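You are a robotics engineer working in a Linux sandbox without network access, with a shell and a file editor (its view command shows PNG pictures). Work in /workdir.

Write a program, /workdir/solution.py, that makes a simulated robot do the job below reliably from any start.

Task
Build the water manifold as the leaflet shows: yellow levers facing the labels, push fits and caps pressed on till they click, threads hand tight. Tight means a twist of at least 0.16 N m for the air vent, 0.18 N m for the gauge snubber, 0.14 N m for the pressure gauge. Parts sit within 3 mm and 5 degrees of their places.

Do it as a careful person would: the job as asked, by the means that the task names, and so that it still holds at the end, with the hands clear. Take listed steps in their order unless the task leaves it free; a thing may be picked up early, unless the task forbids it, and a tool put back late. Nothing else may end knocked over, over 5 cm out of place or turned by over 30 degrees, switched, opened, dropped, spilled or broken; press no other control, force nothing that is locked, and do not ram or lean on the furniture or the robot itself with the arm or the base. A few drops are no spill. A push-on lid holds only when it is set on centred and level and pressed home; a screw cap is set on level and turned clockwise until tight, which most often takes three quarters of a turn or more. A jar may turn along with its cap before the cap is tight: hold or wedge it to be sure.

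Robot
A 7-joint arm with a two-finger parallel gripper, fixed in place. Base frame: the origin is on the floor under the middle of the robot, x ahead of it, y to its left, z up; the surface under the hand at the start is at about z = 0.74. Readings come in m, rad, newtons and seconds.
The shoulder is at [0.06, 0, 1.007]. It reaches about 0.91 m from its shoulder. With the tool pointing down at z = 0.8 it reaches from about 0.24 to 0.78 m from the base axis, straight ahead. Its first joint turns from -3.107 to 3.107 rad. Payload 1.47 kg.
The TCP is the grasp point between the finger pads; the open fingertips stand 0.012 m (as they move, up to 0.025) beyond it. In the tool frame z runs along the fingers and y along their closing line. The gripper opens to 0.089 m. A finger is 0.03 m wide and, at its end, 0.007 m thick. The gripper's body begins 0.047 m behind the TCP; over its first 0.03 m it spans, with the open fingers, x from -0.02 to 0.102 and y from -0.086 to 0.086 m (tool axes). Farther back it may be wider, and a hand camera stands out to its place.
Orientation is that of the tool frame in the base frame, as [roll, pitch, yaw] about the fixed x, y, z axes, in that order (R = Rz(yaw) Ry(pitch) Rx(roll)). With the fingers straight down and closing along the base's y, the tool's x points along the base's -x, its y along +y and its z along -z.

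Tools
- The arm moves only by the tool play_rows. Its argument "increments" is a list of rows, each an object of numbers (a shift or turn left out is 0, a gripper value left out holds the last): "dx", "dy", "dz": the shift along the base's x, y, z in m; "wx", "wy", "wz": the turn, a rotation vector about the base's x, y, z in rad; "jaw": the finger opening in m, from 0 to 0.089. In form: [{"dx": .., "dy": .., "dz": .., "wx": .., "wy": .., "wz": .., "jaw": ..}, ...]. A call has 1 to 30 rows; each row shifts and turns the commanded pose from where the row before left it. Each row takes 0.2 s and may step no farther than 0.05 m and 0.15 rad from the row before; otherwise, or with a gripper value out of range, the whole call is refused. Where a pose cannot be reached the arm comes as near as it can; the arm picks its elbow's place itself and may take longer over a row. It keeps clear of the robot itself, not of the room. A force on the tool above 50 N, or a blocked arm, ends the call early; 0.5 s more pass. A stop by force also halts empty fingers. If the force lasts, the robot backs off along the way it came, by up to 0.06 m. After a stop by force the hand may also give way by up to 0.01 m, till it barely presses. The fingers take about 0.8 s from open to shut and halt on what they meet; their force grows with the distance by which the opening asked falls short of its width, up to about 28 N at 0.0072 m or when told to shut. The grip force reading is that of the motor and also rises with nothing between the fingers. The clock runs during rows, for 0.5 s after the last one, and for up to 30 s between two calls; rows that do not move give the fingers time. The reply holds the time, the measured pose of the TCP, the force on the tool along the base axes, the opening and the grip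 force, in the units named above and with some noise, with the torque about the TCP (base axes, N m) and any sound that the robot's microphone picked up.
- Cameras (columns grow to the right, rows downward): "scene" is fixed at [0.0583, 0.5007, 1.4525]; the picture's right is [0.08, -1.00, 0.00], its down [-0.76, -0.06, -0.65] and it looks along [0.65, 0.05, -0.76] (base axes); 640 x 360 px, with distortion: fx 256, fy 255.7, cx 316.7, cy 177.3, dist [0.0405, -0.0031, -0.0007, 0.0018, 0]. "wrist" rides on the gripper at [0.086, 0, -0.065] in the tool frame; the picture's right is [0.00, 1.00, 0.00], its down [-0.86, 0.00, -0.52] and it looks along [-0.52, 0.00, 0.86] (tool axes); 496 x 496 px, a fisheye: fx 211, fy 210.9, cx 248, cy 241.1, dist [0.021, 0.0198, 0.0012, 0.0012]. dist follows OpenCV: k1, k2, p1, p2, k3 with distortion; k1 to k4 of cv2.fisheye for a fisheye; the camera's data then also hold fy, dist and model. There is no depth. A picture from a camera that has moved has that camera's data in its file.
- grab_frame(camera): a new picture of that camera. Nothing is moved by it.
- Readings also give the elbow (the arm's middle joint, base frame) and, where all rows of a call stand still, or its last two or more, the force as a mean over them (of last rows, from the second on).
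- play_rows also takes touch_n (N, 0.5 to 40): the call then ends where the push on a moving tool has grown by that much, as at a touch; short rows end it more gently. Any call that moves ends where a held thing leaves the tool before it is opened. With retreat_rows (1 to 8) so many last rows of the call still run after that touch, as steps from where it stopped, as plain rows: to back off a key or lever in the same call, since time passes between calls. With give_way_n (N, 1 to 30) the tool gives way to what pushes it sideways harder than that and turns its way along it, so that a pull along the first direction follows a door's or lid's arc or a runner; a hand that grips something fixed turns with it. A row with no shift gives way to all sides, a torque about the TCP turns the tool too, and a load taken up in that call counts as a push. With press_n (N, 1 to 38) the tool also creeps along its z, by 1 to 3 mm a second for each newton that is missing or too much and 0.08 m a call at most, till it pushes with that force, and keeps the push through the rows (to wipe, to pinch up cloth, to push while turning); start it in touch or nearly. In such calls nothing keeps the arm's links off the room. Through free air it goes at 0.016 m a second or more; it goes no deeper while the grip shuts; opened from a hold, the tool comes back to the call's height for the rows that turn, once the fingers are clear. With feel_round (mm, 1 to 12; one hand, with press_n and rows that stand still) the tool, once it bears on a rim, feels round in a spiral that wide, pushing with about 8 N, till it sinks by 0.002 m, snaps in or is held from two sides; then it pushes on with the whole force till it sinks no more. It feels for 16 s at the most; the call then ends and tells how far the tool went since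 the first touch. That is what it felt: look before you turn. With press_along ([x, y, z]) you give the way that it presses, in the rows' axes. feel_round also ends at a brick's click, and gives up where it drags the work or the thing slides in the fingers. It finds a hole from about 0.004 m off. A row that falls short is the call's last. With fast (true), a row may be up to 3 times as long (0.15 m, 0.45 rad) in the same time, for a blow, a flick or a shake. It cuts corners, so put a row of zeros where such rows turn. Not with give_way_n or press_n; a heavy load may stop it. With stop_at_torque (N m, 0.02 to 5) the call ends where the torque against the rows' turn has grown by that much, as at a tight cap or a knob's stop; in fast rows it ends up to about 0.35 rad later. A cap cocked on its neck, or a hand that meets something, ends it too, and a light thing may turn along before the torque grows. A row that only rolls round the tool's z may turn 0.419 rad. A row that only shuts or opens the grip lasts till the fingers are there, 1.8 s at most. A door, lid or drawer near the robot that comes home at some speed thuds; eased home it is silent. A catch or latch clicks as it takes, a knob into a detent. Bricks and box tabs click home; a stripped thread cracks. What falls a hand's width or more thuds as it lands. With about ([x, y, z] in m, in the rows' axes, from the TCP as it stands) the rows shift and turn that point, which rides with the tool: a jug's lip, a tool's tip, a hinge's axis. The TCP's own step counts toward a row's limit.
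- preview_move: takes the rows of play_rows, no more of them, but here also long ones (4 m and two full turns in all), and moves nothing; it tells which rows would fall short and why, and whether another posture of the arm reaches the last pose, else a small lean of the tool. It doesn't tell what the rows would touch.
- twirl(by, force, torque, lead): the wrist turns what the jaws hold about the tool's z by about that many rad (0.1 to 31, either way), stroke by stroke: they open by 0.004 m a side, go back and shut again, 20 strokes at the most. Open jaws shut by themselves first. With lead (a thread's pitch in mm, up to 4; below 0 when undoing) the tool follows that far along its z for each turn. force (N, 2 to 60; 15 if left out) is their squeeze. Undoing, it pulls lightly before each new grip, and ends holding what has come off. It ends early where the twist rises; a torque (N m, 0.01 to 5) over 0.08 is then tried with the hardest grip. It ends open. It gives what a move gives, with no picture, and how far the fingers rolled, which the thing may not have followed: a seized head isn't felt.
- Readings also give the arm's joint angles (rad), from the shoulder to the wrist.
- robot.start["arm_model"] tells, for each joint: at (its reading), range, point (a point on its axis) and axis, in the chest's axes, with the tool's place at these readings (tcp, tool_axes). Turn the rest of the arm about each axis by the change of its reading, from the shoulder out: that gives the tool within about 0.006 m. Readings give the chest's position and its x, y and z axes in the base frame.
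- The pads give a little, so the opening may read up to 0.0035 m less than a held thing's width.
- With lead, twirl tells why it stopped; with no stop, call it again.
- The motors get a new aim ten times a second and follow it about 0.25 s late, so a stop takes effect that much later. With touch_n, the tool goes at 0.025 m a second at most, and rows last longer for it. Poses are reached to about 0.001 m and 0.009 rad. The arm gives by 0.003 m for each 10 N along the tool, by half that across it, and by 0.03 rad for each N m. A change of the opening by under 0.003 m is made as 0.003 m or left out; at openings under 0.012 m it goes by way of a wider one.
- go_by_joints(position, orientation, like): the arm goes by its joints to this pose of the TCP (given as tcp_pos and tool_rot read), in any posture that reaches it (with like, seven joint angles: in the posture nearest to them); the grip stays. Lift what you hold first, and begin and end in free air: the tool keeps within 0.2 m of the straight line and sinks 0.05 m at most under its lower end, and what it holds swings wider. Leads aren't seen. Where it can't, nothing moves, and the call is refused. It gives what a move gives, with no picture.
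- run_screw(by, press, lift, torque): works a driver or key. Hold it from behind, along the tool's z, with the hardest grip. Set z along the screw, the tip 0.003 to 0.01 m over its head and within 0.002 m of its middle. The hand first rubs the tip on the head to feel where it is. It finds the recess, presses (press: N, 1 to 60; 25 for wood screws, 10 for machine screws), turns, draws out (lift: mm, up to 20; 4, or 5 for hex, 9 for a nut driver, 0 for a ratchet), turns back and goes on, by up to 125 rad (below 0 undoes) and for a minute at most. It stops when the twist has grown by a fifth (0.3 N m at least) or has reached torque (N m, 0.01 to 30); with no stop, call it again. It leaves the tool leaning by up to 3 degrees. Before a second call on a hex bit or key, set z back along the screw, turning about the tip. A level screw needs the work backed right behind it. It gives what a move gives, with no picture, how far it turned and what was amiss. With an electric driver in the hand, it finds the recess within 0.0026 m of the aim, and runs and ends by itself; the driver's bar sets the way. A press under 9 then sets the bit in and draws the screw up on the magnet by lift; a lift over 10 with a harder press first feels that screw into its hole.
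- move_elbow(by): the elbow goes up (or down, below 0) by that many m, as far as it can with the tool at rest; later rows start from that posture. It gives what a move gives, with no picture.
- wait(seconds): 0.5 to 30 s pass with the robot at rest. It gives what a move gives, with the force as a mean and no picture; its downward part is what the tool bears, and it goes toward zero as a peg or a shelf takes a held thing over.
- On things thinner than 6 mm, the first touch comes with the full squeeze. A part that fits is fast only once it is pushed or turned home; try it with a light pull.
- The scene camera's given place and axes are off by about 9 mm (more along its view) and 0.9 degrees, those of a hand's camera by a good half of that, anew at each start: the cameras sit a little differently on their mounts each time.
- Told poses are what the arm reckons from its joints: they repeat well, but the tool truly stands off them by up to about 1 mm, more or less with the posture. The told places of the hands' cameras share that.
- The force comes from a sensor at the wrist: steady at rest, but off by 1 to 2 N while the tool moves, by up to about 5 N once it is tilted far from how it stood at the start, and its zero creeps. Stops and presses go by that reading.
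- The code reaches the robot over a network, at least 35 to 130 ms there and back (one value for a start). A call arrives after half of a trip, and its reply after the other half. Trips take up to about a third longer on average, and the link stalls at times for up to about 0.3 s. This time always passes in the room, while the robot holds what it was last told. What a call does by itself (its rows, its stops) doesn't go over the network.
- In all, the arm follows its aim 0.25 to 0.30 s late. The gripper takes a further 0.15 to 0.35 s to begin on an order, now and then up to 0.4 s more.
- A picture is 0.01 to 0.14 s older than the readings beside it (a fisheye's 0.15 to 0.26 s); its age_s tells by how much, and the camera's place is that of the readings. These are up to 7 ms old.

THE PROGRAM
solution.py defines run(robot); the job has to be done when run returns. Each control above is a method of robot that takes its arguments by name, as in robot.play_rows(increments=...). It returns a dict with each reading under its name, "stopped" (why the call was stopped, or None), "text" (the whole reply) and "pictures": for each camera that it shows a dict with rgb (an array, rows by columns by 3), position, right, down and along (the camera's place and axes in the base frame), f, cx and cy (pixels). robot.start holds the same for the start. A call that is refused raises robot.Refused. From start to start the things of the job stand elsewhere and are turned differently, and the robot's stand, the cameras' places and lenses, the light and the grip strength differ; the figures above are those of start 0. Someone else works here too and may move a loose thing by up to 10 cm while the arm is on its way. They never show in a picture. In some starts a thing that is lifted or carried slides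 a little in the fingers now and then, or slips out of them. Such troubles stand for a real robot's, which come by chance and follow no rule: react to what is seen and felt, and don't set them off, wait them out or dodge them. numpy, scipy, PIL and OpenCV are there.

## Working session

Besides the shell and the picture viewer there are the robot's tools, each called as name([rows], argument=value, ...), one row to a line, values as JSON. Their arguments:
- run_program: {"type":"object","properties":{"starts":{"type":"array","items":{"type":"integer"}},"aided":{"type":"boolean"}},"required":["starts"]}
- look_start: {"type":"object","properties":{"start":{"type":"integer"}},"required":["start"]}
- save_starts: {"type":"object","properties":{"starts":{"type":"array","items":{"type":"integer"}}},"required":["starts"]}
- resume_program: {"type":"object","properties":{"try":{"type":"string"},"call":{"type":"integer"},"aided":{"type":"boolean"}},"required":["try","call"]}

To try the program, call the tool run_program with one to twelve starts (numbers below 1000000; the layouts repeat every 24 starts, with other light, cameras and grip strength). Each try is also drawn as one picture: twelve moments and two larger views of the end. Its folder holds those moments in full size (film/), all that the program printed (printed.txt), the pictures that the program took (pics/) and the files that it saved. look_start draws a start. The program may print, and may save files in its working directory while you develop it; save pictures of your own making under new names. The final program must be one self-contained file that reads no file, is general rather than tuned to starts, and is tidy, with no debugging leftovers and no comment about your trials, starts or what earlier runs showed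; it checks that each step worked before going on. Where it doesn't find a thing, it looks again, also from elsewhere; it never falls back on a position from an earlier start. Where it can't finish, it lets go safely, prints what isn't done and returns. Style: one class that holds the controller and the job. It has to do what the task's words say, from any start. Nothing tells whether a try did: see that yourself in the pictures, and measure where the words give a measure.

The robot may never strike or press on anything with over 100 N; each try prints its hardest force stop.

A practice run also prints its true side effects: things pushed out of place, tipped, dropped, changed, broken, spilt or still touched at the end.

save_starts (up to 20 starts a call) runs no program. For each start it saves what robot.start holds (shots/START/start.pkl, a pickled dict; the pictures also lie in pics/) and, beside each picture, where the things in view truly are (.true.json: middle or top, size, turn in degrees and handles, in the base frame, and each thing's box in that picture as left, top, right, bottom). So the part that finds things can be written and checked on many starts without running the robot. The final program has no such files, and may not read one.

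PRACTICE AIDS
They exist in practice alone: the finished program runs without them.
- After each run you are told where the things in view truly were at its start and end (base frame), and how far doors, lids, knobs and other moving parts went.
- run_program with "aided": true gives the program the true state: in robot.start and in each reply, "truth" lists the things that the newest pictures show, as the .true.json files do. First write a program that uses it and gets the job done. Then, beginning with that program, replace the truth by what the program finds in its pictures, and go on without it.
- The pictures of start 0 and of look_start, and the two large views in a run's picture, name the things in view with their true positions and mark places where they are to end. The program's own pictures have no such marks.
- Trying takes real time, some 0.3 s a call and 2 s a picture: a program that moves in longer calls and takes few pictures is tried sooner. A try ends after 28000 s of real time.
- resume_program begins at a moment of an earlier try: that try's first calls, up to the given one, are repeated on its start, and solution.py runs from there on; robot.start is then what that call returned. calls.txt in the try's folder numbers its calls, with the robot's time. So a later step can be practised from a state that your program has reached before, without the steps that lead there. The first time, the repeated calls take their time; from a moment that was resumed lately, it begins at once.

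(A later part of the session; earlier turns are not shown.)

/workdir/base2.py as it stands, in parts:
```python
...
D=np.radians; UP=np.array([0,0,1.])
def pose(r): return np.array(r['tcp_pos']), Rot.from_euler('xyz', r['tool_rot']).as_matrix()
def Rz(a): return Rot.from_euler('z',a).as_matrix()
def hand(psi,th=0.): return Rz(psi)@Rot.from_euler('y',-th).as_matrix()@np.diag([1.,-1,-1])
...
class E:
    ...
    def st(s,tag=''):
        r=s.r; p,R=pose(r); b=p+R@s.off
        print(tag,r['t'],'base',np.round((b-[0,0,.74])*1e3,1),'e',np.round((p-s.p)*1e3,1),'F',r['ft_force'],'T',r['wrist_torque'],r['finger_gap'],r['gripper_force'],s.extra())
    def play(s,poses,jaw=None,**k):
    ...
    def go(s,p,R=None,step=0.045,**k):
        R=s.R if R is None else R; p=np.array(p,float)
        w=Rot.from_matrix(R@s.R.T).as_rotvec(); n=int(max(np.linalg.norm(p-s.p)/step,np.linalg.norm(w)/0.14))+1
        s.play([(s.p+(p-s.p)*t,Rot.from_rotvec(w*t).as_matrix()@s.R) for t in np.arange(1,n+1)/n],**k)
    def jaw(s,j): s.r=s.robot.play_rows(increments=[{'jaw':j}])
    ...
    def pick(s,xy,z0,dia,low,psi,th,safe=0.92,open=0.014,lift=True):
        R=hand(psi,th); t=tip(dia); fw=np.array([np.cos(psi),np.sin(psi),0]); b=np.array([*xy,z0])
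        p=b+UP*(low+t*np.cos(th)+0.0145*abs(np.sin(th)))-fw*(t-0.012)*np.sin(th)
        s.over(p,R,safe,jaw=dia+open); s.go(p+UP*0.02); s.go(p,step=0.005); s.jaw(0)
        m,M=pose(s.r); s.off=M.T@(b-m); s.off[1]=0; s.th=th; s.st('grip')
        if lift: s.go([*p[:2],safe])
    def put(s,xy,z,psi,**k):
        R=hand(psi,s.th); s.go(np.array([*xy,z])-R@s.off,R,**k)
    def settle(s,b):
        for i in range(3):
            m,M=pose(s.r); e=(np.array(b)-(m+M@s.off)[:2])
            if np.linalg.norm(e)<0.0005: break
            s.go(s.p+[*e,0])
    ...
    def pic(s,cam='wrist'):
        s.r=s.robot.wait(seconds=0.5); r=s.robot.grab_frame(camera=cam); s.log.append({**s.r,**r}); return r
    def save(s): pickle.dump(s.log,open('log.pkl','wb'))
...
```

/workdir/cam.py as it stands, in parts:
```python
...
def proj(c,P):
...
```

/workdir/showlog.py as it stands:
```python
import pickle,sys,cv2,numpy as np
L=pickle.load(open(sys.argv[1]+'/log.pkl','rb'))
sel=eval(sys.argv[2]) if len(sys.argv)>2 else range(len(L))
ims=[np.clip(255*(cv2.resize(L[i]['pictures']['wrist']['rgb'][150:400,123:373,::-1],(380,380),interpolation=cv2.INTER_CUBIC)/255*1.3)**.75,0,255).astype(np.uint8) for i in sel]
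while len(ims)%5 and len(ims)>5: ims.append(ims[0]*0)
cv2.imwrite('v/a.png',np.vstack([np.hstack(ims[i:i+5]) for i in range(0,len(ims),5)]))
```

```bash
cd /workdir; cut -c1-170 runs/012_start0/printed.txt | head -42;  python3 showlog.py runs/012_start0; tail -2 runs/012_start0/calls.txt
```

```text
grip 484.8 base [386.4 282.   -0. ] e [-0.2  0.2  0.4] F [-0.3, 0.0, 0.5] T [-0.02, -0.01, 0.0] 0.0168 28.2 []
hover 490.6 base [508.9 559.9 128.9] e [0.3 0.2 0.9] F [-0.3, 0.1, 0.7] T [-0.06, -0.02, -0.02] 0.0168 28.0 []
  s 492.5 base [508.9 560.  127.2] e [0.3 0.3 0.2] F [-0.3, 0.1, 0.3] T [-0.04, -0.03, -0.01] 0.0168 28.3 []
  s 493.3 base [508.8 559.9 126.2] e [0.2 0.2 0.2] F [-0.2, -0.1, 0.4] T [-0.02, -0.01, 0.0] 0.0168 27.8 []
  s 494.1 base [508.6 559.9 125.2] e [0.  0.2 0.2] F [-0.3, 0.1, 0.4] T [-0.06, -0.02, -0.01] 0.0168 27.5 []
  s 494.9 base [508.6 559.8 123.8] e [ 0.   0.1 -0.2] F [-0.7, -0.1, 0.5] T [-0.02, -0.07, -0.03] 0.0168 27.9 []
  s 495.7 base [508.6 559.7 123.8] e [0.  0.  0.8] F [-0.4, -0.2, 0.7] T [-0.02, -0.04, -0.02] 0.0168 27.6 []
  s 496.5 base [508.6 559.8 122.2] e [0.  0.1 0.2] F [-0.1, -0.1, 0.4] T [-0.02, -0.01, 0.01] 0.0168 28.6 []
  s 497.3 base [508.5 559.9 121.5] e [-0.1  0.2  0.5] F [-0.2, 0.1, 1.3] T [-0.02, -0.01, -0.01] 0.0168 28.1 []
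  s 498.2 base [508.4 560.1 121.2] e [-0.2  0.4  1.2] F [-0.2, 0.2, 2.1] T [0.02, 0.02, 0.01] 0.0168 27.2 []
  s 499.0 base [508.2 560.2 119.9] e [-0.4  0.4  0.9] F [-0.1, 2.6, 1.4] T [0.02, -0.05, -0.02] 0.0168 28.0 []
  s 499.8 base [508.3 560.2 118.8] e [-0.3  0.5  0.8] F [-0.1, 1.6, 1.1] T [0.05, -0.01, 0.01] 0.0168 28.4 []
  s 500.6 base [508.2 560.1 117.2] e [-0.4  0.4  0.2] F [-0.2, 1.2, 0.6] T [0.02, -0.05, -0.01] 0.0168 27.7 []
  s 501.4 base [508.1 559.9 116.9] e [-0.5  0.2  0.9] F [-0.2, 2.1, 1.5] T [0.09, -0.07, -0.01] 0.0168 28.0 []
  s 502.1 base [508.2 560.3 115.2] e [-0.4  0.6  0.2] F [-0.2, 1.3, 0.7] T [0.07, -0.06, 0.0] 0.0168 27.7 []
  s 502.9 base [508.2 560.3 114.8] e [-0.4  0.5  0.8] F [-0.1, 2.4, 1.3] T [0.09, -0.06, 0.0] 0.0168 27.9 []
  s 503.7 base [508.3 560.3 114.6] e [-0.3  0.5  1.6] F [-0.1, 2.4, 1.6] T [0.08, -0.05, 0.0] 0.0168 28.2 []
  s 504.7 base [508.3 560.3 114.5] e [-0.3  0.5  2.5] F [-0.4, 1.9, 2.9] T [0.09, -0.01, 0.01] 0.0168 27.8 []
  s 505.5 base [508.4 560.3 114.5] e [-0.2  0.5  3.5] F [-1.3, 1.4, 4.2] T [0.08, -0.04, 0.0] 0.0168 27.8 []
  s 506.3 base [508.6 560.4 114.5] e [-0.1  0.5  4.4] F [-1.4, 1.1, 5.3] T [0.03, 0.01, 0.01] 0.0168 28.0 []
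  s 507.1 base [508.7 560.5 114.5] e [0.  0.6 5.4] F [-2.0, 0.6, 6.4] T [0.03, 0.0, 0.0] 0.0168 27.9 []
  s 507.9 base [508.8 560.5 114.4] e [0.1 0.6 6.3] F [-2.4, 0.1, 7.5] T [0.02, 0.03, 0.0] 0.0168 27.7 []
  s 508.7 base [508.9 560.6 114.4] e [0.2 0.7 7.3] F [-3.3, -0.6, 8.6] T [0.04, 0.0, 0.0] 0.0168 27.8 []
  s 509.5 base [508.9 560.8 114.3] e [0.2 0.8 8.2] F [-2.3, -0.5, 9.3] T [0.05, -0.01, 0.01] 0.0168 27.9 []
  note 510.2 base [508.5 561.1 113.4] e [-0.2  1.2  8.3] F [-4.3, -1.5, 10.2] T [-0.04, 0.07, 0.01] 0.0168 27.5 ['heard: snap']
  s 510.2 base [508.5 561.1 113.4] e [-0.2  1.2  8.3] F [-4.3, -1.5, 10.2] T [-0.04, 0.07, 0.01] 0.0168 27.5 ['heard: snap']
  s 511.0 base [508.4 561.1 113.3] e [-0.3  1.2  9.2] F [-4.2, -1.7, 11.0] T [0.01, 0.13, 0.03] 0.0168 27.9 []
  s 511.8 base [508.5 561.2 113.2] e [-0.2  1.2 10.1] F [-4.5, -2.1, 11.9] T [-0.03, 0.13, 0.03] 0.0168 27.5 []
grip 523.9 base [330.9 424.3   0. ] e [-0.1 -0.6  0.1] F [-0.3, -0.3, 0.5] T [0.0, -0.01, 0.0] 0.0268 27.6 []
hover 531.1 base [552.4 515.6  80.3] e [0.1 0.2 0.3] F [-0.1, -0.5, -0.6] T [0.04, 0.02, 0.01] 0.0268 27.8 []
  s 533.0 base [552.4 515.8  80.1] e [0.1 0.4 1.1] F [-0.4, -0.7, -0.6] T [0.07, -0.01, 0.01] 0.0268 27.8 []
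  s 533.8 base [552.5 515.8  78.3] e [0.2 0.4 0.3] F [-0.3, -0.5, -0.5] T [0.04, 0.0, 0.02] 0.0268 27.8 []
  s 534.6 base [552.6 515.8  78. ] e [0.3 0.4 1. ] F [-0.2, -0.7, -0.5] T [0.06, 0.01, 0.03] 0.0268 27.3 []
  s 535.4 base [552.2 515.7  76.6] e [0.  0.3 0.6] F [-0.9, -0.7, 0.1] T [0.0, 0.07, 0.02] 0.0268 28.2 []
  s 536.2 base [552.3 515.7  76.6] e [0.  0.3 1.6] F [-1.1, -1.1, 1.5] T [0.01, 0.06, 0.02] 0.0268 27.5 []
  s 537.0 base [551.5 515.7  75. ] e [-0.7  0.3  1. ] F [-0.8, -0.1, -0.1] T [-0.02, -0.02, -0.01] 0.0268 27.3 []
  s 537.8 base [551.3 515.8  73.6] e [-0.9  0.4  0.6] F [-1.7, -0.5, 0.7] T [-0.07, -0.11, -0.05] 0.0268 28.4 []
  s 538.6 base [551.3 515.9  73.4] e [-0.7  0.5  1.4] F [-2.8, -0.9, 2.0] T [-0.08, 0.14, -0.03] 0.0268 27.7 []
  s 539.4 base [551.2 515.7  72.6] e [-1.   0.3  1.6] F [-1.9, -0.7, 2.2] T [0.02, 0.06, 0.01] 0.0268 27.7 []
  s 540.2 base [551.1 515.8  72.1] e [-0.9  0.4  2.1] F [-2.6, -1.2, 4.0] T [-0.01, 0.17, 0.01] 0.0268 28.0 []
  s 541.0 base [551.4 515.8  72.1] e [-0.6  0.4  3.1] F [-2.8, -1.4, 4.2] T [-0.05, 0.21, 0.02] 0.0268 27.3 []
  s 541.7 base [551.5 515.8  71.8] e [-0.8  0.3  3.8] F [-2.2, -1.2, 4.7] T [-0.01, 0.11, 0.01] 0.0268 28.1 []
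361 564.9 s wait
362 564.9 s grab_frame
```

View /workdir/v/a.png

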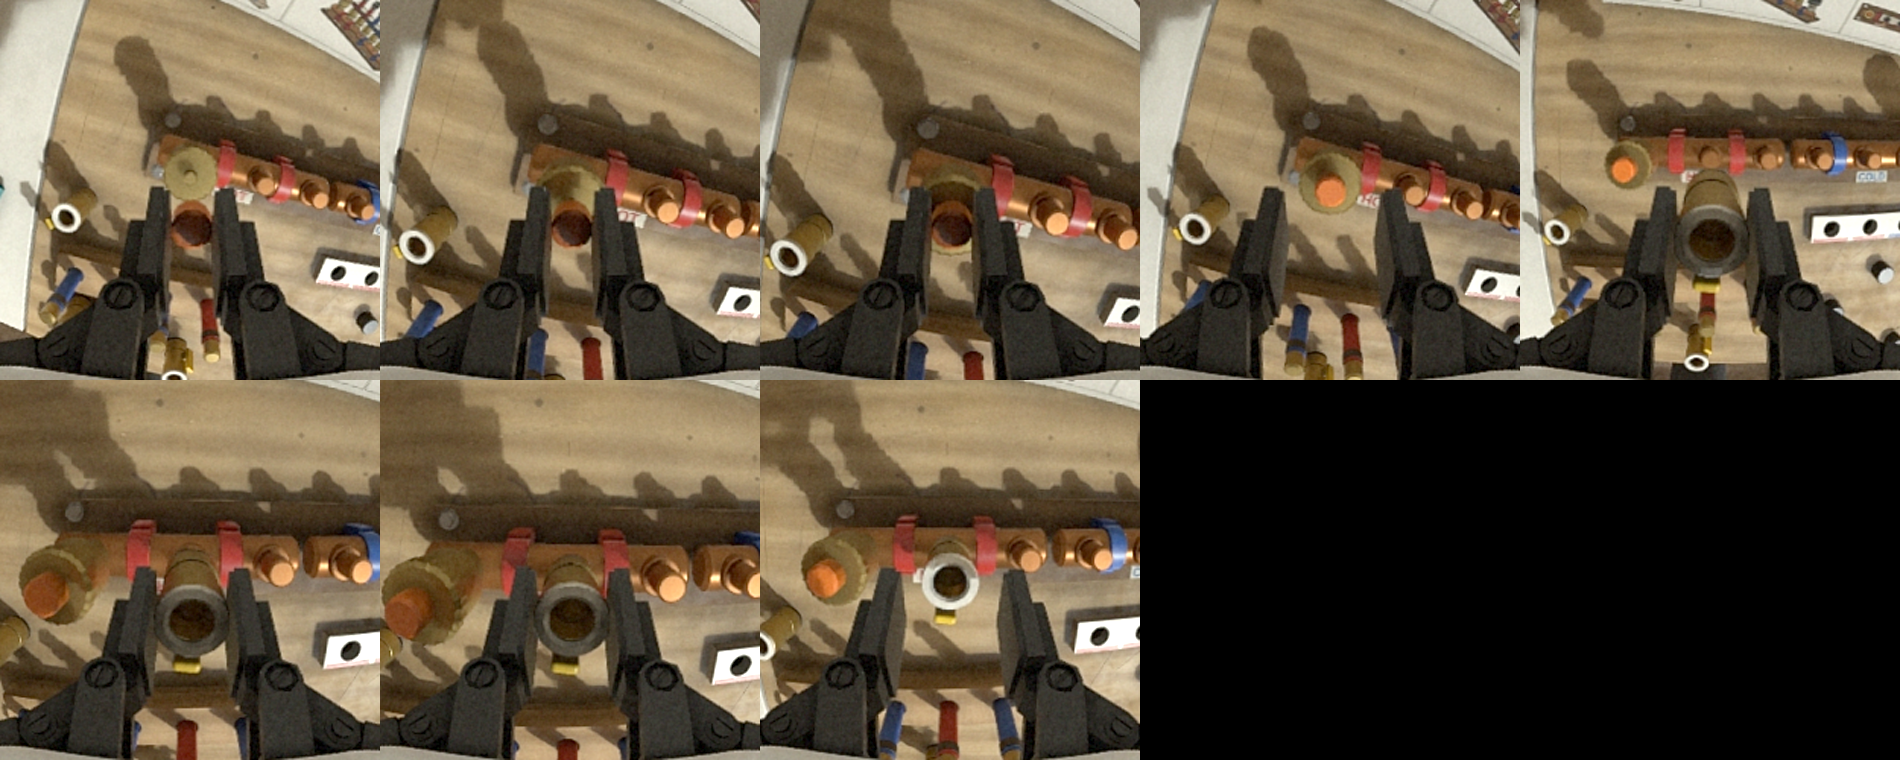

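```bash
cd /workdir; cat >> base2.py <<'E'
import time
class F(E):
    psi=None
    def over(s,p,R,safe=1.0,**k):
        if s.p[2]<safe-0.002: s.go([*s.p[:2],safe])
        def ang(p,R):
            az=np.arctan2(p[1],p[0]-.06); psi=np.arctan2(-R[1,1],-R[0,1])-np.pi/2
            return az+(psi-az+np.pi)%(2*np.pi)-np.pi
        p=np.array([*p[:2],safe]); a,b=ang(s.p,s.R),ang(p,R); A,B=Rz(-a)@s.R,Rz(-b)@R; w=Rot.from_matrix(B@A.T).as_rotvec()
        n=int(max(np.linalg.norm(p-s.p)/0.045,np.hypot(b-a,np.linalg.norm(w))/0.14))+1
        s.play([(s.p+(p-s.p)*t,Rz(a+(b-a)*t)@Rot.from_rotvec(w*t).as_matrix()@A) for t in np.arange(1,n+1)/n],**k)
    def carry(s,xy,z,psi):
        R=hand(psi,s.th); p=np.array([*xy,z])-R@s.off; s.over(p,R,max(p[2],s.p[2])); s.go(p)
    def press(s,top=32,dz=0.003,n=25):
        for i in range(n):
            s.go(s.p-UP*dz); 
            if s.r['ft_force'][2]>8 and i%2 or 'snap' in s.r['text'] or s.r['ft_force'][2]>top: s.st('  s')
            if s.r['ft_force'][2]>top or 'snap' in s.r['text']: break
    def leave(s,j):
        m,M=pose(s.r); s.go(m,M); s.jaw(j); s.go(s.p+UP*0.06)
def axis(x,y,yaw): return np.array([x,y])-0.0045*np.array([np.cos(D(yaw-90)),np.sin(D(yaw-90))])
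E
cat base2.py > solution.py; cat >> solution.py <<'E'
def run(robot):
    b=F(robot); t0=time.time()
    b.pick((0.3865,0.2818),0.74,0.0165,0.003,D(30),D(25),safe=0.97)
    b.carry(HOT,0.868,D(60)); b.settle(HOT); b.put(HOT,0.854,D(60),step=0.004); b.press(); b.leave(0.035)
    V=[(0.327,0.422,-53),(0.297,0.456,-46),(0.377,0.354,97),(0.254,0.413,166),(0.379,0.569,-97)]
    for i,v in enumerate(V):
        b.pick(axis(*v),0.74,0.027,0.036,D(v[2]+90),D(25),safe=0.97,open=0.009); print(b.r['joint angles'],time.time()-t0)
        xy=STUB[i]+[0*U,0*U,0.0025*U,0.002*np.array([-U[1],U[0]]),-0.0025*np.array([-U[1],U[0]])][i]
        b.carry(xy,0.82,N); b.settle(xy); b.st('hover'); b.pic()
        if i==1:
            b.r=robot.play_rows(increments=[{}]*15,press_n=28,press_along=[0,0,-1]); b.st('press')
        elif i==2:
            b.r=robot.play_rows(increments=[{}]*10,press_n=28,press_along=[0,0,-1],feel_round=4); b.st('feel'); print(b.r['text'])
        else: b.press()
        b.leave(0.037); b.pic()
        print([(t['centre'],t['yaw'],t['tilt']) for t in b.log[-1]['truth'] if t['centre'][2]>0.81])
    b.save()
E
```

```text
(no output)
```

resume_program(try="runs/011_start0", call=264, aided=true)

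```text
start 0: the program ran to its end; ended at 654 s after 143 calls; force stops 1, the hardest at 50 N; side effects: none; picture: runs/013_start0/film.png
truly, at the start (base frame, m): label bar middle [0.657, 0.283, 0.747], turned -45.0 degrees; push-fit valve middle [0.297, 0.456, 0.77], turned -46.0 degrees; red riser middle [0.374, 0.474, 0.799], turned -42.0 degrees; test cap middle [0.459, 0.269, 0.75], turned 43.0 degrees; push-fit valve middle [0.327, 0.422, 0.77], turned -53.0 degrees; red riser middle [0.445, 0.41, 0.799], turned -42.0 degrees; test cap middle [0.488, 0.21, 0.75], turned 125.0 degrees; push-fit valve middle [0.377, 0.354, 0.77], turned 97.0 degrees; blue riser middle [0.338, 0.507, 0.799], turned -42.0 degrees; test cap middle [0.545, 0.122, 0.75], turned -48.0 degrees; push-fit valve middle [0.254, 0.413, 0.77], turned 166.0 degrees; blue riser middle [0.48, 0.378, 0.799], turned -42.0 degrees; test cap middle [0.518, 0.256, 0.75], turned 143.0 degrees; push-fit valve middle [0.379, 0.569, 0.77], turned -97.0 degrees; blue riser middle [0.409, 0.442, 0.799], turned -42.0 degrees; test cap middle [0.598, 0.249, 0.75], turned -119.0 degrees
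truly, at the end (base frame, m): label bar middle [0.657, 0.283, 0.747], turned -45.0 degrees; push-fit valve middle [0.583, 0.478, 0.828], turned -47.0 degrees; red riser middle [0.374, 0.474, 0.799], turned -42.0 degrees; test cap middle [0.459, 0.269, 0.75], turned 43.0 degrees; push-fit valve middle [0.548, 0.513, 0.828], turned -46.0 degrees; red riser middle [0.445, 0.41, 0.799], turned -42.0 degrees; test cap middle [0.488, 0.21, 0.75], turned 125.0 degrees; push-fit valve middle [0.619, 0.443, 0.834], turned -46.0 degrees; blue riser middle [0.338, 0.507, 0.799], turned -42.0 degrees; test cap middle [0.545, 0.122, 0.75], turned -48.0 degrees; push-fit valve middle [0.655, 0.407, 0.828], turned -44.0 degrees; blue riser middle [0.48, 0.378, 0.799], turned -43.0 degrees; test cap middle [0.518, 0.256, 0.75], turned 143.0 degrees; push-fit valve middle [0.69, 0.372, 0.828], turned -43.0 degrees; blue riser middle [0.409, 0.442, 0.799], turned -42.0 degrees; test cap middle [0.598, 0.249, 0.75], turned -119.0 degrees
0.828], -46.0, 1), ([0.619, 0.443, 0.834], -46.0, 1), ([0.507, 0.56, 0.83], -91.0, 0), ([0.507, 0.56, 0.859], -41.0, 0), ([0.741, 0.327, 0.817], -93.0, 0)]
grip 596.4 base [253.9 408.4   0. ] e [  0.8   2.3 -17.1] F [-0.8, -0.7, 0.7] T [0.07, -0.04, 0.05] 0.0264 28.4 []
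[2.131, 0.834, -1.388, 1.578, 0.545, 1.777, 2.484] 130.850732088089
hover 606.0 base [658.9 411.3  65.4] e [  1.1   4.9 -14.8] F [-0.7, 2.3, 3.4] T [0.1, -0.01, -0.01] 0.0264 28.0 []
  s 608.7 base [658.8 411.   63.5] e [  1.    4.6 -10.7] F [-3.9, -0.1, 8.8] T [0.07, 0.05, 0.03] 0.0264 27.9 []
  s 610.3 base [659.2 411.4  62.7] e [ 1.2  4.9 -5.5] F [-6.9, -1.9, 15.3] T [0.03, 0.07, 0.05] 0.0264 27.5 []
  s 611.9 base [660.  412.1  62.3] e [1.6 5.3 0. ] F [-8.3, -2.3, 20.0] T [0.11, -0.02, 0.06] 0.0264 27.6 []
  s 613.5 base [660.9 413.2  61.7] e [2.1 6.1 5.3] F [-9.2, -2.0, 25.7] T [0.16, -0.1, 0.09] 0.0264 28.1 []
  s 615.1 base [660.6 413.5  55.9] e [1.9 6.5 5.5] F [-9.9, -2.7, 25.6] T [0.09, -0.06, 0.05] 0.0264 28.4 []
  note 616.6 base [660.8 413.7  54.4] e [ 2.   6.5 10. ] F [-13.6, -4.6, 31.2] T [0.09, -0.02, 0.08] 0.0264 28.0 ['heard: snap']
  s 616.6 base [660.8 413.7  54.4] e [ 2.   6.5 10. ] F [-13.6, -4.6, 31.2] T [0.09, -0.02, 0.08] 0.0264 28.0 ['heard: snap']
[([0.583, 0.478, 0.828], -47.0, 0), ([0.548, 0.513, 0.828], -46.0, 1), ([0.619, 0.443, 0.834], -46.0, 1), ([0.655, 0.407, 0.828], -44.0, 2), ([0.507, 0.56, 0.83], -91.0, 0), ([0.507, 0.56, 0.859], -41.0, 0), ([0.741, 0.327, 0.817], -93.0, 0)]
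grip 631.1 base [383.9 571.9   0.1] e [  1.1   2.6 -17.2] F [0.3, -0.8, 0.5] T [0.07, 0.02, 0.05] 0.0264 27.4 []
[1.855, 0.764, -0.967, 1.426, 0.223, 1.044, 1.131] 171.7102975845337
hover 639.2 base [691.9 373.8  64.9] e [  2.1   7.8 -15.2] F [6.0, 6.1, 0.7] T [0.12, -0.15, 0.01] 0.0264 28.3 []
  s 643.5 base [691.9 373.8  64.9] e [ 1.9  7.5 -3.3] F [-0.9, 2.7, 13.4] T [0.05, 0.05, 0.04] 0.0264 28.3 []
  s 645.1 base [692.3 374.   63.7] e [2.3 7.7 1.5] F [-4.1, 1.2, 19.6] T [0.04, 0.12, 0.05] 0.0264 27.8 []
  note 646.7 base [693.7 375.3  57. ] e [3.3 8.8 0.8] F [-1.3, 2.8, 17.9] T [0.1, -0.01, 0.02] 0.0264 28.4 ['heard: snap']
  s 646.7 base [693.7 375.3  57. ] e [3.3 8.8 0.8] F [-1.3, 2.8, 17.9] T [0.1, -0.01, 0.02] 0.0264 28.4 ['heard: snap']
[([0.583, 0.478, 0.828], -47.0, 0), ([0.548, 0.513, 0.828], -46.0, 1), ([0.619, 0.443, 0.834], -46.0, 1), ([0.655, 0.407, 0.828], -44.0, 2), ([0.69, 0.372, 0.828], -43.0, 1), ([0.507, 0.56, 0.83], -91.0, 0), ([0.507, 0.56, 0.859], -41.0, 0)]
```

```bash
cd /workdir; cut -c1-230 runs/013_start0/printed.txt | head -42; tail -1 runs/013_start0/calls.txt
```

```text
grip 483.8 base [386.4 281.9  -0. ] e [0.2 0.4 0.9] F [-0.4, -0.3, 0.3] T [0.02, -0.03, 0.01] 0.0168 28.0 []
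  note 494.7 base [508.5 560.6 112.2] e [-0.1  0.6 10.2] F [-5.3, -3.3, 12.1] T [-0.08, 0.06, -0.02] 0.0168 28.0 ['heard: snap']
  s 494.7 base [508.5 560.6 112.2] e [-0.1  0.6 10.2] F [-5.3, -3.3, 12.1] T [-0.08, 0.06, -0.02] 0.0168 28.0 ['heard: snap']
grip 506.1 base [330.4 425.   -0. ] e [-0.3  0.7  1. ] F [-0.4, -0.4, 0.6] T [-0.01, -0.01, -0.01] 0.0268 27.6 []
[1.744, -0.183, -0.672, 2.325, -0.518, 0.613, 0.784] 34.25927424430847
hover 510.7 base [552.5 516.2  81. ] e [0.  0.6 1. ] F [-0.2, -0.4, -0.5] T [0.01, 0.0, 0.01] 0.0268 28.0 []
  s 518.9 base [552.8 516.8  64.2] e [0.4 0.7 8.2] F [-5.8, -1.1, 10.4] T [-0.05, 0.32, 0.02] 0.0268 28.1 []
  s 520.5 base [553.2 517.3  63.6] e [ 0.5  1.1 13.6] F [-7.0, -2.6, 15.9] T [-0.11, 0.24, 0.03] 0.0268 27.9 []
  s 522.1 base [553.9 518.3  63.2] e [ 0.8  1.6 19.1] F [-9.7, -4.2, 22.1] T [-0.04, 0.18, 0.05] 0.0268 28.1 []
  s 523.6 base [555.2 519.5  58.8] e [ 1.8  2.7 20.7] F [-7.0, -2.3, 22.4] T [-0.04, 0.12, -0.01] 0.0268 27.9 []
  note 525.2 base [555.6 519.9  51.8] e [ 2.2  3.  19.7] F [-4.8, -1.0, 20.4] T [0.12, 0.03, 0.04] 0.0268 27.7 ['heard: snap']
  s 525.2 base [555.6 519.9  51.8] e [ 2.2  3.  19.7] F [-4.8, -1.0, 20.4] T [0.12, 0.03, 0.04] 0.0268 27.7 ['heard: snap']
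[([0.548, 0.513, 0.828], -46.0, 1), ([0.507, 0.56, 0.83], -91.0, 0), ([0.507, 0.56, 0.859], -41.0, 0), ([0.741, 0.327, 0.817], -93.0, 0)]
grip 537.3 base [300.5 458.8   0. ] e [1.  0.6 0.6] F [-0.3, -0.3, 0.8] T [0.0, -0.06, -0.02] 0.0268 27.5 []
[1.876, -0.134, -0.733, 2.286, -0.449, 0.585, 0.693] 68.39069557189941
hover 544.5 base [587.5 480.7  80.3] e [-0.2  0.7  0.3] F [-0.6, -0.2, -0.8] T [0.01, -0.07, -0.01] 0.0268 28.4 []
press 549.2 base [591.1 484.7  59.3] e [  2.3   3.2 -20.8] F [-8.4, -4.4, 26.4] T [0.02, 0.07, 0.01] 0.0268 28.3 []
  note 550.2 base [593.9 487.7  41.2] e [0. 0. 0.] F [-1.2, -0.8, 0.2] T [0.04, 0.0, 0.07] 0.0264 28.1 ['heard: snap', 'stopped in row 1: the force on the tool passed its limit at 50 N (the readings are from after the stop); the c
[([0.583, 0.478, 0.828], -47.0, 0), ([0.548, 0.513, 0.828], -46.0, 1), ([0.507, 0.56, 0.83], -91.0, 0), ([0.507, 0.56, 0.859], -41.0, 0), ([0.741, 0.327, 0.817], -93.0, 0)]
grip 563.5 base [372.5 353.6   0. ] e [1.  0.2 1.3] F [-0.3, 0.1, 0.7] T [0.0, -0.07, 0.02] 0.0268 28.2 []
[0.85, 0.319, -0.162, 1.611, 0.281, 1.593, -2.625] 95.60317206382751
hover 574.9 base [624.4 443.6  81.2] e [ 0.9 -0.2  1.2] F [-0.3, 0.0, -0.7] T [-0.02, -0.01, 0.0] 0.0268 28.2 []
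feel 579.6 base [623.4 446.8  63. ] e [  0.5   1.5 -17.1] F [-2.7, -1.0, 2.0] T [0.03, -0.08, 0.02] 0.0268 27.8 ['the tool went since the first touch: [-0.0001, 0.0008, -0.013]', 'stopped in row 10: it sank and bears again, or is 
t: 579.6
tcp_pos: [0.6191, 0.4408, 0.8692]
tool_rot: [-3.122, -0.448, 0.778]
ft_force: [-2.7, -1.0, 2.0]
mean force: [-2.78, -1.02, 8.03]
wrist_torque: [0.03, -0.08, 0.02]
finger_gap: 0.0268
gripper_force: 27.8
joint angles: [1.028, 0.716, -0.466, 1.541, 0.66, 0.571, -0.546]
elbow: [0.198, 0.1831, 1.1968]
joints allow a turn about the tool's z of: [3.84, -3.491]
the tool went since the first touch: [-0.0001, 0.0008, -0.013]
chest position: [0.0, -0.0001, 1.0069]
chest axes: [[1.0, 0.0, 0.0001], [0.0, 1.0, 0.0], [-0.0001, 0.0, 1.0]]
stops so far: 1, the hardest at 50 N
stopped in row 10: it sank and bears again, or is held from two sides; the commanded pose is now the measured one
[([0.583, 0.478, 0.828], -47.0, 0), ([0.548, 0.513, 0.828], -46.0, 1), ([0.619, 0.443, 0.834], -46.0, 1), ([0.507, 0.56, 0.83], -91.0, 0), ([0.507, 0.56, 0.859], -41.0, 0), ([0.741, 0.327, 0.817], -93.0, 0)]
grip 596.4 base [253.9 408.4   0. ] e [  0.8   2.3 -17.1] F [-0.8, -0.7, 0.7] T [0.07, -0.04, 0.05] 0.0264 28.4 []
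[2.131, 0.834, -1.388, 1.578, 0.545, 1.777, 2.484] 130.850732088089
407 653.5 s grab_frame
```

```bash
cd /workdir; cat >> base2.py <<'E'
class G(F):
    def press(s,top=32,dz=0.003,n=25,every=2):
        for i in range(n):
            f=np.array(s.r['ft_force']); side=np.clip(f*0.00015,-.001,.001)*[1,1,0]
            s.go(s.p-UP*dz+side); 
            if s.r['ft_force'][2]>3 and i%every==0 or s.r['ft_force'][2]>top: s.st('  s')
            if s.r['ft_force'][2]>top or 'snap' in s.r['text']: break
    def truth(s,z): print([(t['name'][:5],t['centre'],t['yaw'],t['tilt']) for t in s.log[-1]['truth'] if t['centre'][2]>z])
E
cat base2.py > solution.py; cat >> solution.py <<'E'
def run(robot):
    b=G(robot); t0=time.time()
    b.pick(STUB[2],0.803,0.027,0.036,N,D(25),safe=0.96,open=0.009,lift=False); b.press(); b.leave(0.037)
    Rs=[(0.445,0.41),(0.374,0.474),(0.48,0.378),(0.409,0.442),(0.338,0.507)]
    for i,v in enumerate(Rs):
        b.pick(v,0.748,0.016,0.05,D(48),D(25),safe=1.04,open=0.012); print(b.r['joint angles'],time.time()-t0)
        xy=STUB[i]+[0*U,0*U,0.002*U,0.002*np.array([-U[1],U[0]]),-0.002*np.array([-U[1],U[0]])][i]
        b.carry(xy,0.863,N); b.settle(xy); b.st('hover'); b.pic()
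        b.press(); b.leave(0.028); b.pic(); b.truth(0.87)
    b.save()
E
```

```text
(no output)
```

resume_program(try="runs/013_start0", call=407, aided=true)

```text
start 0: the program ran to its end; ended at 852 s after 202 calls; force stops 1, the hardest at 50 N; side effects: none; picture: runs/014_start0/film.png
truly, at the start (base frame, m): label bar middle [0.657, 0.283, 0.747], turned -45.0 degrees; push-fit valve middle [0.297, 0.456, 0.77], turned -46.0 degrees; red riser middle [0.374, 0.474, 0.799], turned -42.0 degrees; test cap middle [0.459, 0.269, 0.75], turned 43.0 degrees; push-fit valve middle [0.327, 0.422, 0.77], turned -53.0 degrees; red riser middle [0.445, 0.41, 0.799], turned -42.0 degrees; test cap middle [0.488, 0.21, 0.75], turned 125.0 degrees; push-fit valve middle [0.377, 0.354, 0.77], turned 97.0 degrees; blue riser middle [0.338, 0.507, 0.799], turned -42.0 degrees; test cap middle [0.545, 0.122, 0.75], turned -48.0 degrees; push-fit valve middle [0.254, 0.413, 0.77], turned 166.0 degrees; blue riser middle [0.48, 0.378, 0.799], turned -42.0 degrees; test cap middle [0.518, 0.256, 0.75], turned 143.0 degrees; push-fit valve middle [0.379, 0.569, 0.77], turned -97.0 degrees; blue riser middle [0.409, 0.442, 0.799], turned -42.0 degrees; test cap middle [0.598, 0.249, 0.75], turned -119.0 degrees
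truly, at the end (base frame, m): label bar middle [0.657, 0.283, 0.747], turned -45.0 degrees; push-fit valve middle [0.584, 0.478, 0.828], turned -46.0 degrees; red riser middle [0.588, 0.481, 0.889], turned -45.0 degrees; test cap middle [0.459, 0.269, 0.75], turned 43.0 degrees; push-fit valve middle [0.547, 0.514, 0.828], turned -58.0 degrees; red riser middle [0.552, 0.516, 0.889], turned -45.0 degrees; test cap middle [0.488, 0.21, 0.75], turned 125.0 degrees; push-fit valve middle [0.62, 0.442, 0.828], turned -36.0 degrees; blue riser middle [0.668, 0.297, 0.762], turned -26.0 degrees; test cap middle [0.545, 0.122, 0.75], turned -48.0 degrees; push-fit valve middle [0.711, 0.422, 0.76], turned 177.0 degrees; blue riser middle [0.623, 0.446, 0.891], turned -51.0 degrees; test cap middle [0.518, 0.256, 0.75], turned 143.0 degrees; push-fit valve middle [0.377, 0.57, 0.77], turned -105.0 degrees; blue riser middle [0.661, 0.411, 0.869], turned -57.0 degrees; test cap middle [0.598, 0.249, 0.75], turned -119.0 degrees
118. ] e [ 1.4  1.  15.9] F [-2.1, -1.1, 17.1] T [-0.05, 0.07, 0.0] 0.0172 27.8 []
  s 759.4 base [627.6 444.4 117.8] e [ 2.6  1.7 21.6] F [-3.0, -1.9, 23.1] T [-0.04, -0.01, 0.01] 0.0172 27.9 []
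  s 760.9 base [628.7 445.  117.7] e [ 3.8  2.2 27.4] F [-3.0, -1.4, 28.7] T [0.01, -0.01, 0.01] 0.0172 27.6 []
  s 762.5 base [630.  445.8 117.6] e [ 5.1  2.8 33.2] F [-2.1, -0.8, 33.9] T [0.13, -0.16, 0.02] 0.0172 27.8 []
[('red r', [0.588, 0.481, 0.889], -45.0, 1), ('red r', [0.552, 0.516, 0.889], -45.0, 0), ('blue ', [0.623, 0.446, 0.891], -51.0, 1)]
grip 776.1 base [407.9 442.9   8. ] e [-0.6  0.8  0.6] F [0.5, -0.3, 0.4] T [0.04, 0.07, 0.04] 0.0172 27.8 []
[1.599, -0.054, -0.675, 2.037, -0.096, 0.712, 0.138] 101.39265942573547
hover 784.2 base [660.6 411.6 123. ] e [ 0.3  0.5 -0. ] F [0.0, -0.1, 0.1] T [-0.01, 0.02, 0.0] 0.0168 28.1 []
  s 798.9 base [660.7 411.   77.3] e [0.4 0.4 5.3] F [-1.8, -0.3, 7.0] T [0.0, 0.16, 0.0] 0.0168 28.4 []
  s 800.4 base [661.8 411.7  77.3] e [ 1.4  0.8 11.2] F [-1.4, -0.6, 12.7] T [0.03, 0.2, 0.04] 0.0168 27.5 []
  s 802.0 base [663.1 412.4  77.4] e [ 2.7  1.5 17.2] F [-1.8, -0.9, 17.6] T [0.1, 0.15, 0.04] 0.0168 27.7 []
  s 803.6 base [664.5 413.1  77.3] e [ 4.1  1.8 23.1] F [-1.8, -0.2, 23.5] T [0.11, 0.16, 0.02] 0.0168 27.4 []
  s 805.2 base [665.8 414.4  77.1] e [ 5.3  2.5 28.8] F [-0.7, 0.1, 28.5] T [0.14, 0.1, 0.03] 0.0168 27.6 []
[('red r', [0.588, 0.481, 0.889], -45.0, 1), ('red r', [0.552, 0.516, 0.889], -45.0, 0), ('blue ', [0.623, 0.446, 0.891], -51.0, 1)]
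grip 817.0 base [338.1 506.9   8. ] e [-0.  -0.3 -0.6] F [0.2, -0.7, 0.6] T [0.05, 0.03, 0.04] 0.0172 27.8 []
[1.84, 0.021, -0.742, 1.967, -0.143, 0.74, 0.351] 130.08861565589905
hover 826.4 base [692.9 371.7 123.1] e [ 0.3 -0.4  0.1] F [0.3, -0.6, 0.5] T [0.02, 0.08, 0.04] 0.0172 28.2 []
  s 841.1 base [693.1 370.8  77.8] e [ 0.6 -0.1  5.8] F [-2.3, -1.4, 7.8] T [0.02, 0.22, 0.06] 0.0172 27.9 []
  s 842.7 base [693.8 371.2  77.9] e [ 1.5  0.4 11.9] F [-2.9, -1.6, 13.7] T [0.03, 0.23, 0.06] 0.0172 28.0 []
  s 844.3 base [694.7 371.6  77.9] e [ 2.5  0.7 17.8] F [-2.4, -1.0, 19.1] T [0.1, 0.11, 0.03] 0.0172 28.2 []
  s 845.9 base [696.  371.9  77.7] e [ 4.1  0.9 23.5] F [-2.8, -1.5, 24.8] T [0.12, 0.18, 0.05] 0.0172 27.8 []
  s 847.5 base [697.2 372.9  77.7] e [ 5.4  1.8 29.4] F [-1.9, -1.0, 30.0] T [0.18, 0.16, 0.05] 0.0172 27.6 []
[('red r', [0.588, 0.481, 0.889], -45.0, 1), ('red r', [0.552, 0.516, 0.889], -45.0, 0), ('blue ', [0.623, 0.446, 0.891], -51.0, 1)]
```

```bash
cd /workdir; cut -c1-200 runs/014_start0/printed.txt | head -30; tail -1 runs/014_start0/calls.txt;  python3 showlog.py runs/014_start0 "[0,1,4,6,9]"
```

```text
grip 657.1 base [622.5 445.4  63. ] e [-0.3  0.4 -0.2] F [-0.6, 0.3, 0.7] T [0.04, 0.03, 0.02] 0.0268 28.2 []
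  s 657.9 base [622.5 445.3  63. ] e [-0.2  0.3  2.8] F [-2.2, -1.2, 4.5] T [-0.02, 0.07, 0.03] 0.0268 28.0 []
  s 659.5 base [623.  445.9  63. ] e [0.6 0.9 8.7] F [-3.3, -1.2, 10.4] T [0.01, 0.11, -0.01] 0.0268 28.0 []
  s 661.1 base [623.3 446.2  62.9] e [ 1.8  1.4 14.6] F [-4.8, -2.8, 16.7] T [0.08, 0.14, 0.01] 0.0268 28.0 []
  s 662.7 base [623.9 446.7  61.2] e [ 3.2  2.3 18.8] F [-3.0, -0.8, 18.8] T [0.14, 0.03, -0.03] 0.0268 27.7 []
  s 664.3 base [623.7 446.8  57.4] e [ 4.   2.8 21. ] F [-2.9, -1.5, 21.8] T [0.11, 0.01, -0.06] 0.0268 27.9 []
  s 665.9 base [623.7 446.9  54.5] e [ 4.8  2.9 24. ] F [-1.7, -0.7, 23.9] T [0.16, -0.03, -0.06] 0.0268 27.1 []
  s 667.5 base [623.4 446.2  44.1] e [ 5.4  3.  19.7] F [0.3, -0.6, 19.8] T [0.12, 0.0, 0.14] 0.0264 27.8 []
  s 669.1 base [623.7 446.6  44. ] e [ 5.5  3.1 25.5] F [-3.0, -1.8, 26.7] T [0.14, -0.04, 0.0] 0.0264 28.2 []
  s 670.7 base [623.5 446.9  38.3] e [ 5.9  3.7 25.8] F [0.1, -0.9, 25.9] T [0.21, 0.14, -0.01] 0.0264 28.2 []
  s 672.3 base [623.8 447.2  38.1] e [ 6.4  4.1 31.6] F [-5.5, -3.6, 33.3] T [0.14, 0.12, 0.0] 0.0264 27.8 []
grip 684.5 base [444.8 410.2   8. ] e [0.1 0.4 0.1] F [-0.2, -0.3, 0.3] T [0.01, -0.01, 0.01] 0.0172 27.7 []
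[1.347, -0.051, -0.525, 2.042, -0.024, 0.707, -0.003] 29.957662105560303
hover 690.4 base [552.4 515.8 122.9] e [ 0.1 -0.2 -0.1] F [0.0, -0.4, 0.0] T [0.03, 0.03, 0.02] 0.0172 27.9 []
  s 698.7 base [552.2 516.5  99.6] e [-0.1  0.5  3.6] F [-0.5, 0.1, 3.9] T [0.02, 0.08, 0.02] 0.0172 28.2 []
  s 700.2 base [552.7 516.9  99.5] e [0.7 1.  9.5] F [-2.4, -1.6, 10.3] T [-0.03, 0.19, 0.02] 0.0172 27.7 []
  s 701.8 base [553.5 517.6  99.4] e [ 1.5  1.7 15.3] F [-2.0, -2.0, 16.1] T [-0.07, 0.13, 0.02] 0.0172 28.3 []
  note 702.6 base [553.2 517.5  98.3] e [ 1.4  1.7 17.2] F [-2.9, -1.9, 18.0] T [-0.01, 0.1, 0.03] 0.0172 27.8 ['heard: snap']
[('red r', [0.552, 0.516, 0.889], -45.0, 0)]
grip 714.8 base [373.9 474.1   8. ] e [ 0.5  0.2 -0.7] F [0.5, -0.2, 0.5] T [0.0, 0.07, 0.03] 0.0172 27.9 []
[1.548, -0.026, -0.536, 2.014, -0.122, 0.719, 0.243] 52.51977849006653
hover 721.5 base [588.1 480.4 122.8] e [ 0.2  0.4 -0.2] F [0.1, -0.4, 0.0] T [0.04, 0.03, 0.03] 0.0172 27.7 []
  s 725.0 base [587.8 481.  115.6] e [-0.3  0.8  1.6] F [-0.6, -0.5, 3.2] T [-0.01, 0.11, 0.02] 0.0172 28.0 []
  s 729.8 base [587.5 480.6  99.2] e [-0.5  0.3  3.2] F [-0.8, -1.1, 4.0] T [0.03, 0.07, 0.02] 0.0172 27.4 []
  s 731.4 base [587.8 481.1  99.1] e [0.1 1.  9.1] F [-2.7, -1.5, 10.3] T [0.01, 0.18, 0.02] 0.0172 27.8 []
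  s 732.9 base [589.  482.3  99. ] e [ 1.4  2.2 14.9] F [-2.0, -0.9, 15.5] T [0.1, 0.13, 0.05] 0.0172 28.0 []
  note 733.7 base [589.  482.3  98.1] e [ 1.5  2.1 17. ] F [-3.5, -1.9, 17.8] T [0.02, 0.14, 0.02] 0.0172 28.2 ['heard: snap']
[('red r', [0.588, 0.481, 0.889], -45.0, 1), ('red r', [0.552, 0.516, 0.889], -45.0, 0)]
grip 745.0 base [479.6 378.3   8. ] e [-0.4 -0.1 -0.2] F [0.1, -0.2, 0.8] T [-0.01, 0.04, 0.0] 0.0172 28.0 []
[1.365, -0.044, -0.639, 2.03, 0.042, 0.71, -0.145] 76.63417840003967
609 851.7 s grab_frame
```

View /workdir/v/a.png

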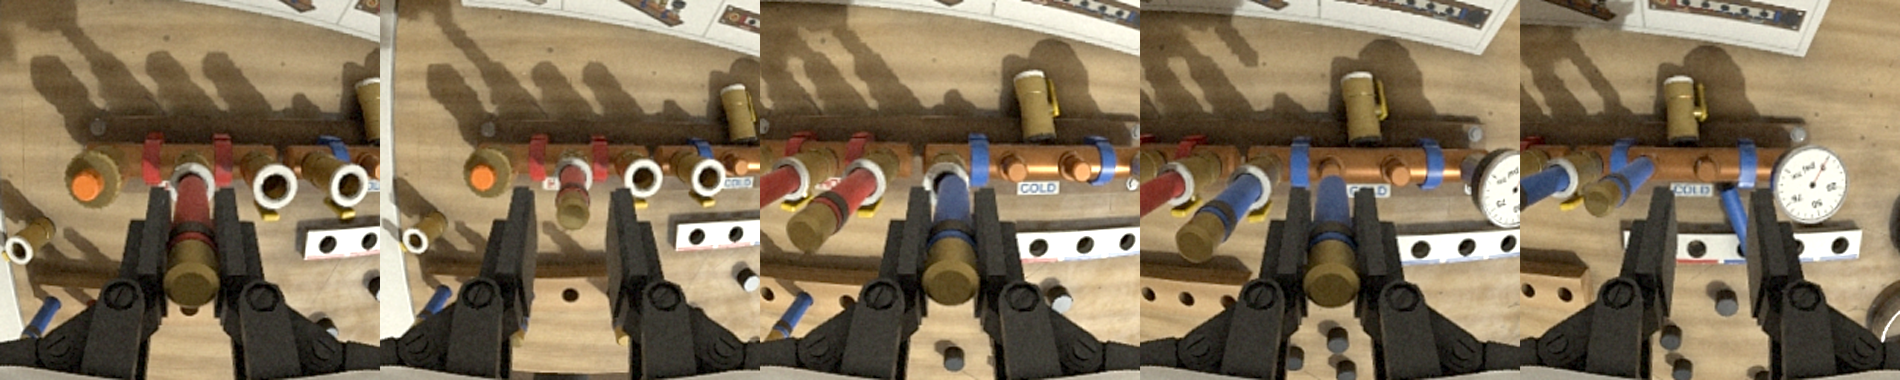

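```bash
cd /workdir; cat > t3.py <<'E'
import pickle,numpy as np,cv2,time
from cam import *
from scipy.spatial.transform import Rotation as Rot
def chroma(rgb):
    l=np.log(rgb.astype(np.float32)+10); return np.dstack([l[...,0]-l[...,1],l[...,2]-l[...,1]])
def find(c,res=0.004):
    g=np.arange(-1.05,1.05,res); X,Y=np.meshgrid(g+0.06,g)
    P=np.dstack([X,Y,np.full_like(X,0.782)]); m=proj(c,P).astype(np.float32)
    m[((P-c['position'])@c['along'])/np.linalg.norm(P-c['position'],axis=2)<0.4]=-9
    ch=chroma(c['rgb']); im=cv2.remap(ch-np.median(ch,(0,1)),m[...,0],m[...,1],cv2.INTER_LINEAR)
    im+=np.random.default_rng(0).normal(0,0.03,im.shape).astype(np.float32)
    t=np.arange(-46,47)*res; A,B=np.meshgrid(t,t); out=[]
    for yaw in np.radians(np.arange(0,360,4)):
        u=A*np.cos(yaw)+B*np.sin(yaw); v=B*np.cos(yaw)-A*np.sin(yaw)
        T=np.zeros((*u.shape,2),np.float32); T[(abs(v)<0.014)&(abs(u)<0.17)]=(0.35,-0.25)
        for k,col in ((-.135,(0.8,0.3)),(-.076,(0.8,0.3)),(.0205,(-0.6,0.8)),(.128,(-0.6,0.8))): T[(abs(u-k)<0.007)&(abs(v)<0.017)]=col
        W=((abs(v)<0.035)&(abs(u)<0.175)).astype(np.float32)
        T=cv2.GaussianBlur(T,(0,0),0.8); T=(T-T[W>0].mean(0))*W[...,None]; T/=np.linalg.norm(T)
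        num=sum(cv2.filter2D(im[...,k],-1,T[...,k]) for k in (0,1))
        var=cv2.filter2D((im**2).sum(2),-1,W)-sum(cv2.filter2D(im[...,k],-1,W)**2 for k in (0,1))/W.sum()
        s=num/np.sqrt(var+1e-6); r=np.hypot(X-.06,Y); s[(r<0.35)|(r>0.9)]=0
        i=np.unravel_index(s.argmax(),s.shape); out.append((s[i],X[i],Y[i],np.degrees(yaw)))
    out.sort(reverse=True); b=out[0]
    return np.round(b,3),round(float([o[0] for o in out if np.hypot(o[1]-b[1],o[2]-b[2])>0.04][0]),2)
np.set_printoptions(suppress=True)
for k in range(12):
    s=pickle.load(open(f'shots/{k}/start.pkl','rb')); t=time.time()
    b,n=find(s['pictures']['scene'])
    print(k,s['tcp_pos'],np.round(s['joint angles'],1),b,n,'r %.3f az %.0f'%(np.hypot(b[1]-.06,b[2]),np.degrees(np.arctan2(b[2],b[1]-.06))),find(s['pictures']['wrist']),round(time.time()-t,1))
E
python3 t3.py
```

```text
0 [0.4291, 0.2411, 1.0825] [ 0.6 -0.1 -0.   1.8 -0.   1.4 -2.6] [  0.603   0.638   0.462 316.   ] 0.46 r 0.740 az 39 (array([  0.63 ,   0.626,   0.438, 312.   ]), 0.49) 15.9
1 [0.4426, -0.0249, 1.0495] [ 1.3 -0.8 -1.   2.1 -0.6  1.6 -2.6] [  0.709   0.462   0.366 316.   ] 0.53 r 0.544 az 42 (array([  0.629,   0.482,   0.362, 316.   ]), 0.51) 15.8
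2 [0.0002, 0.4808, 1.0844] [ 1.7  0.   0.   1.7  0.   1.4 -1.4] [0.744 0.382 0.618 0.   ] 0.48 r 0.697 az 62 (array([0.5  , 0.39 , 0.602, 0.   ]), 0.36) 16.4
3 [0.3764, 0.1069, 1.1191] [ 1.2 -0.6 -0.6  2.  -0.3  1.6 -2.4] [  0.691   0.482   0.37  316.   ] 0.54 r 0.561 az 41 (array([  0.686,   0.474,   0.37 , 316.   ]), 0.57) 16.1
4 [0.1032, 0.4529, 1.0803] [ 1.5 -0.1  0.   1.8  0.   1.4 -1.7] [  0.684   0.522   0.558 316.   ] 0.51 r 0.724 az 50 (array([  0.497,   0.49 ,   0.526, 316.   ]), 0.36) 15.8
5 [0.0185, 0.4746, 1.1008] [ 1.6  0.   0.   1.7  0.   1.5 -1.5] [  0.746   0.478   0.442 316.   ] 0.56 r 0.608 az 47 (array([  0.407,   0.494,   0.442, 312.   ]), 0.35) 16.1
6 [0.3982, 0.3514, 1.0144] [ 0.8  0.   0.   1.9  0.   1.2 -2.3] [  0.546   0.718  -0.054 276.   ] 0.45 r 0.660 az -5 (array([  0.407,   0.714,  -0.098, 264.   ]), 0.37) 15.9
7 [0.4587, 0.0617, 1.0367] [ 0.9 -0.3 -0.6  2.1 -0.2  1.3 -2.8] [  0.721   0.522   0.338 316.   ] 0.55 r 0.572 az 36 (array([  0.589,   0.514,   0.338, 320.   ]), 0.51) 15.9
8 [0.2376, 0.4399, 1.0306] [ 1.2 -0.   0.   1.9  0.   1.3 -2. ] [  0.574   0.57    0.366 312.   ] 0.43 r 0.628 az 36 (array([  0.442,   0.562,   0.358, 308.   ]), 0.35) 16.5
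9 [0.4149, 0.3194, 1.018] [ 0.7 -0.   0.   1.9  0.   1.2 -2.4] [  0.523   0.542   0.334 312.   ] 0.41 r 0.586 az 35 (array([  0.664,   0.514,   0.334, 316.   ]), 0.44) 16.2
10 [0.1862, 0.4421, 1.0994] [ 1.3 -0.1  0.   1.7  0.   1.5 -1.8] [  0.736   0.542   0.382 316.   ] 0.54 r 0.615 az 38 (array([  0.474,   0.558,   0.366, 308.   ]), 0.38) 15.6
11 [0.0335, 0.459, 1.0375] [ 1.6 -0.1  0.   1.9  0.   1.3 -1.5] [  0.638   0.538   0.454 316.   ] 0.53 r 0.659 az 44 (array([  0.483,   0.51 ,   0.462, 316.   ]), 0.37) 15.0
```

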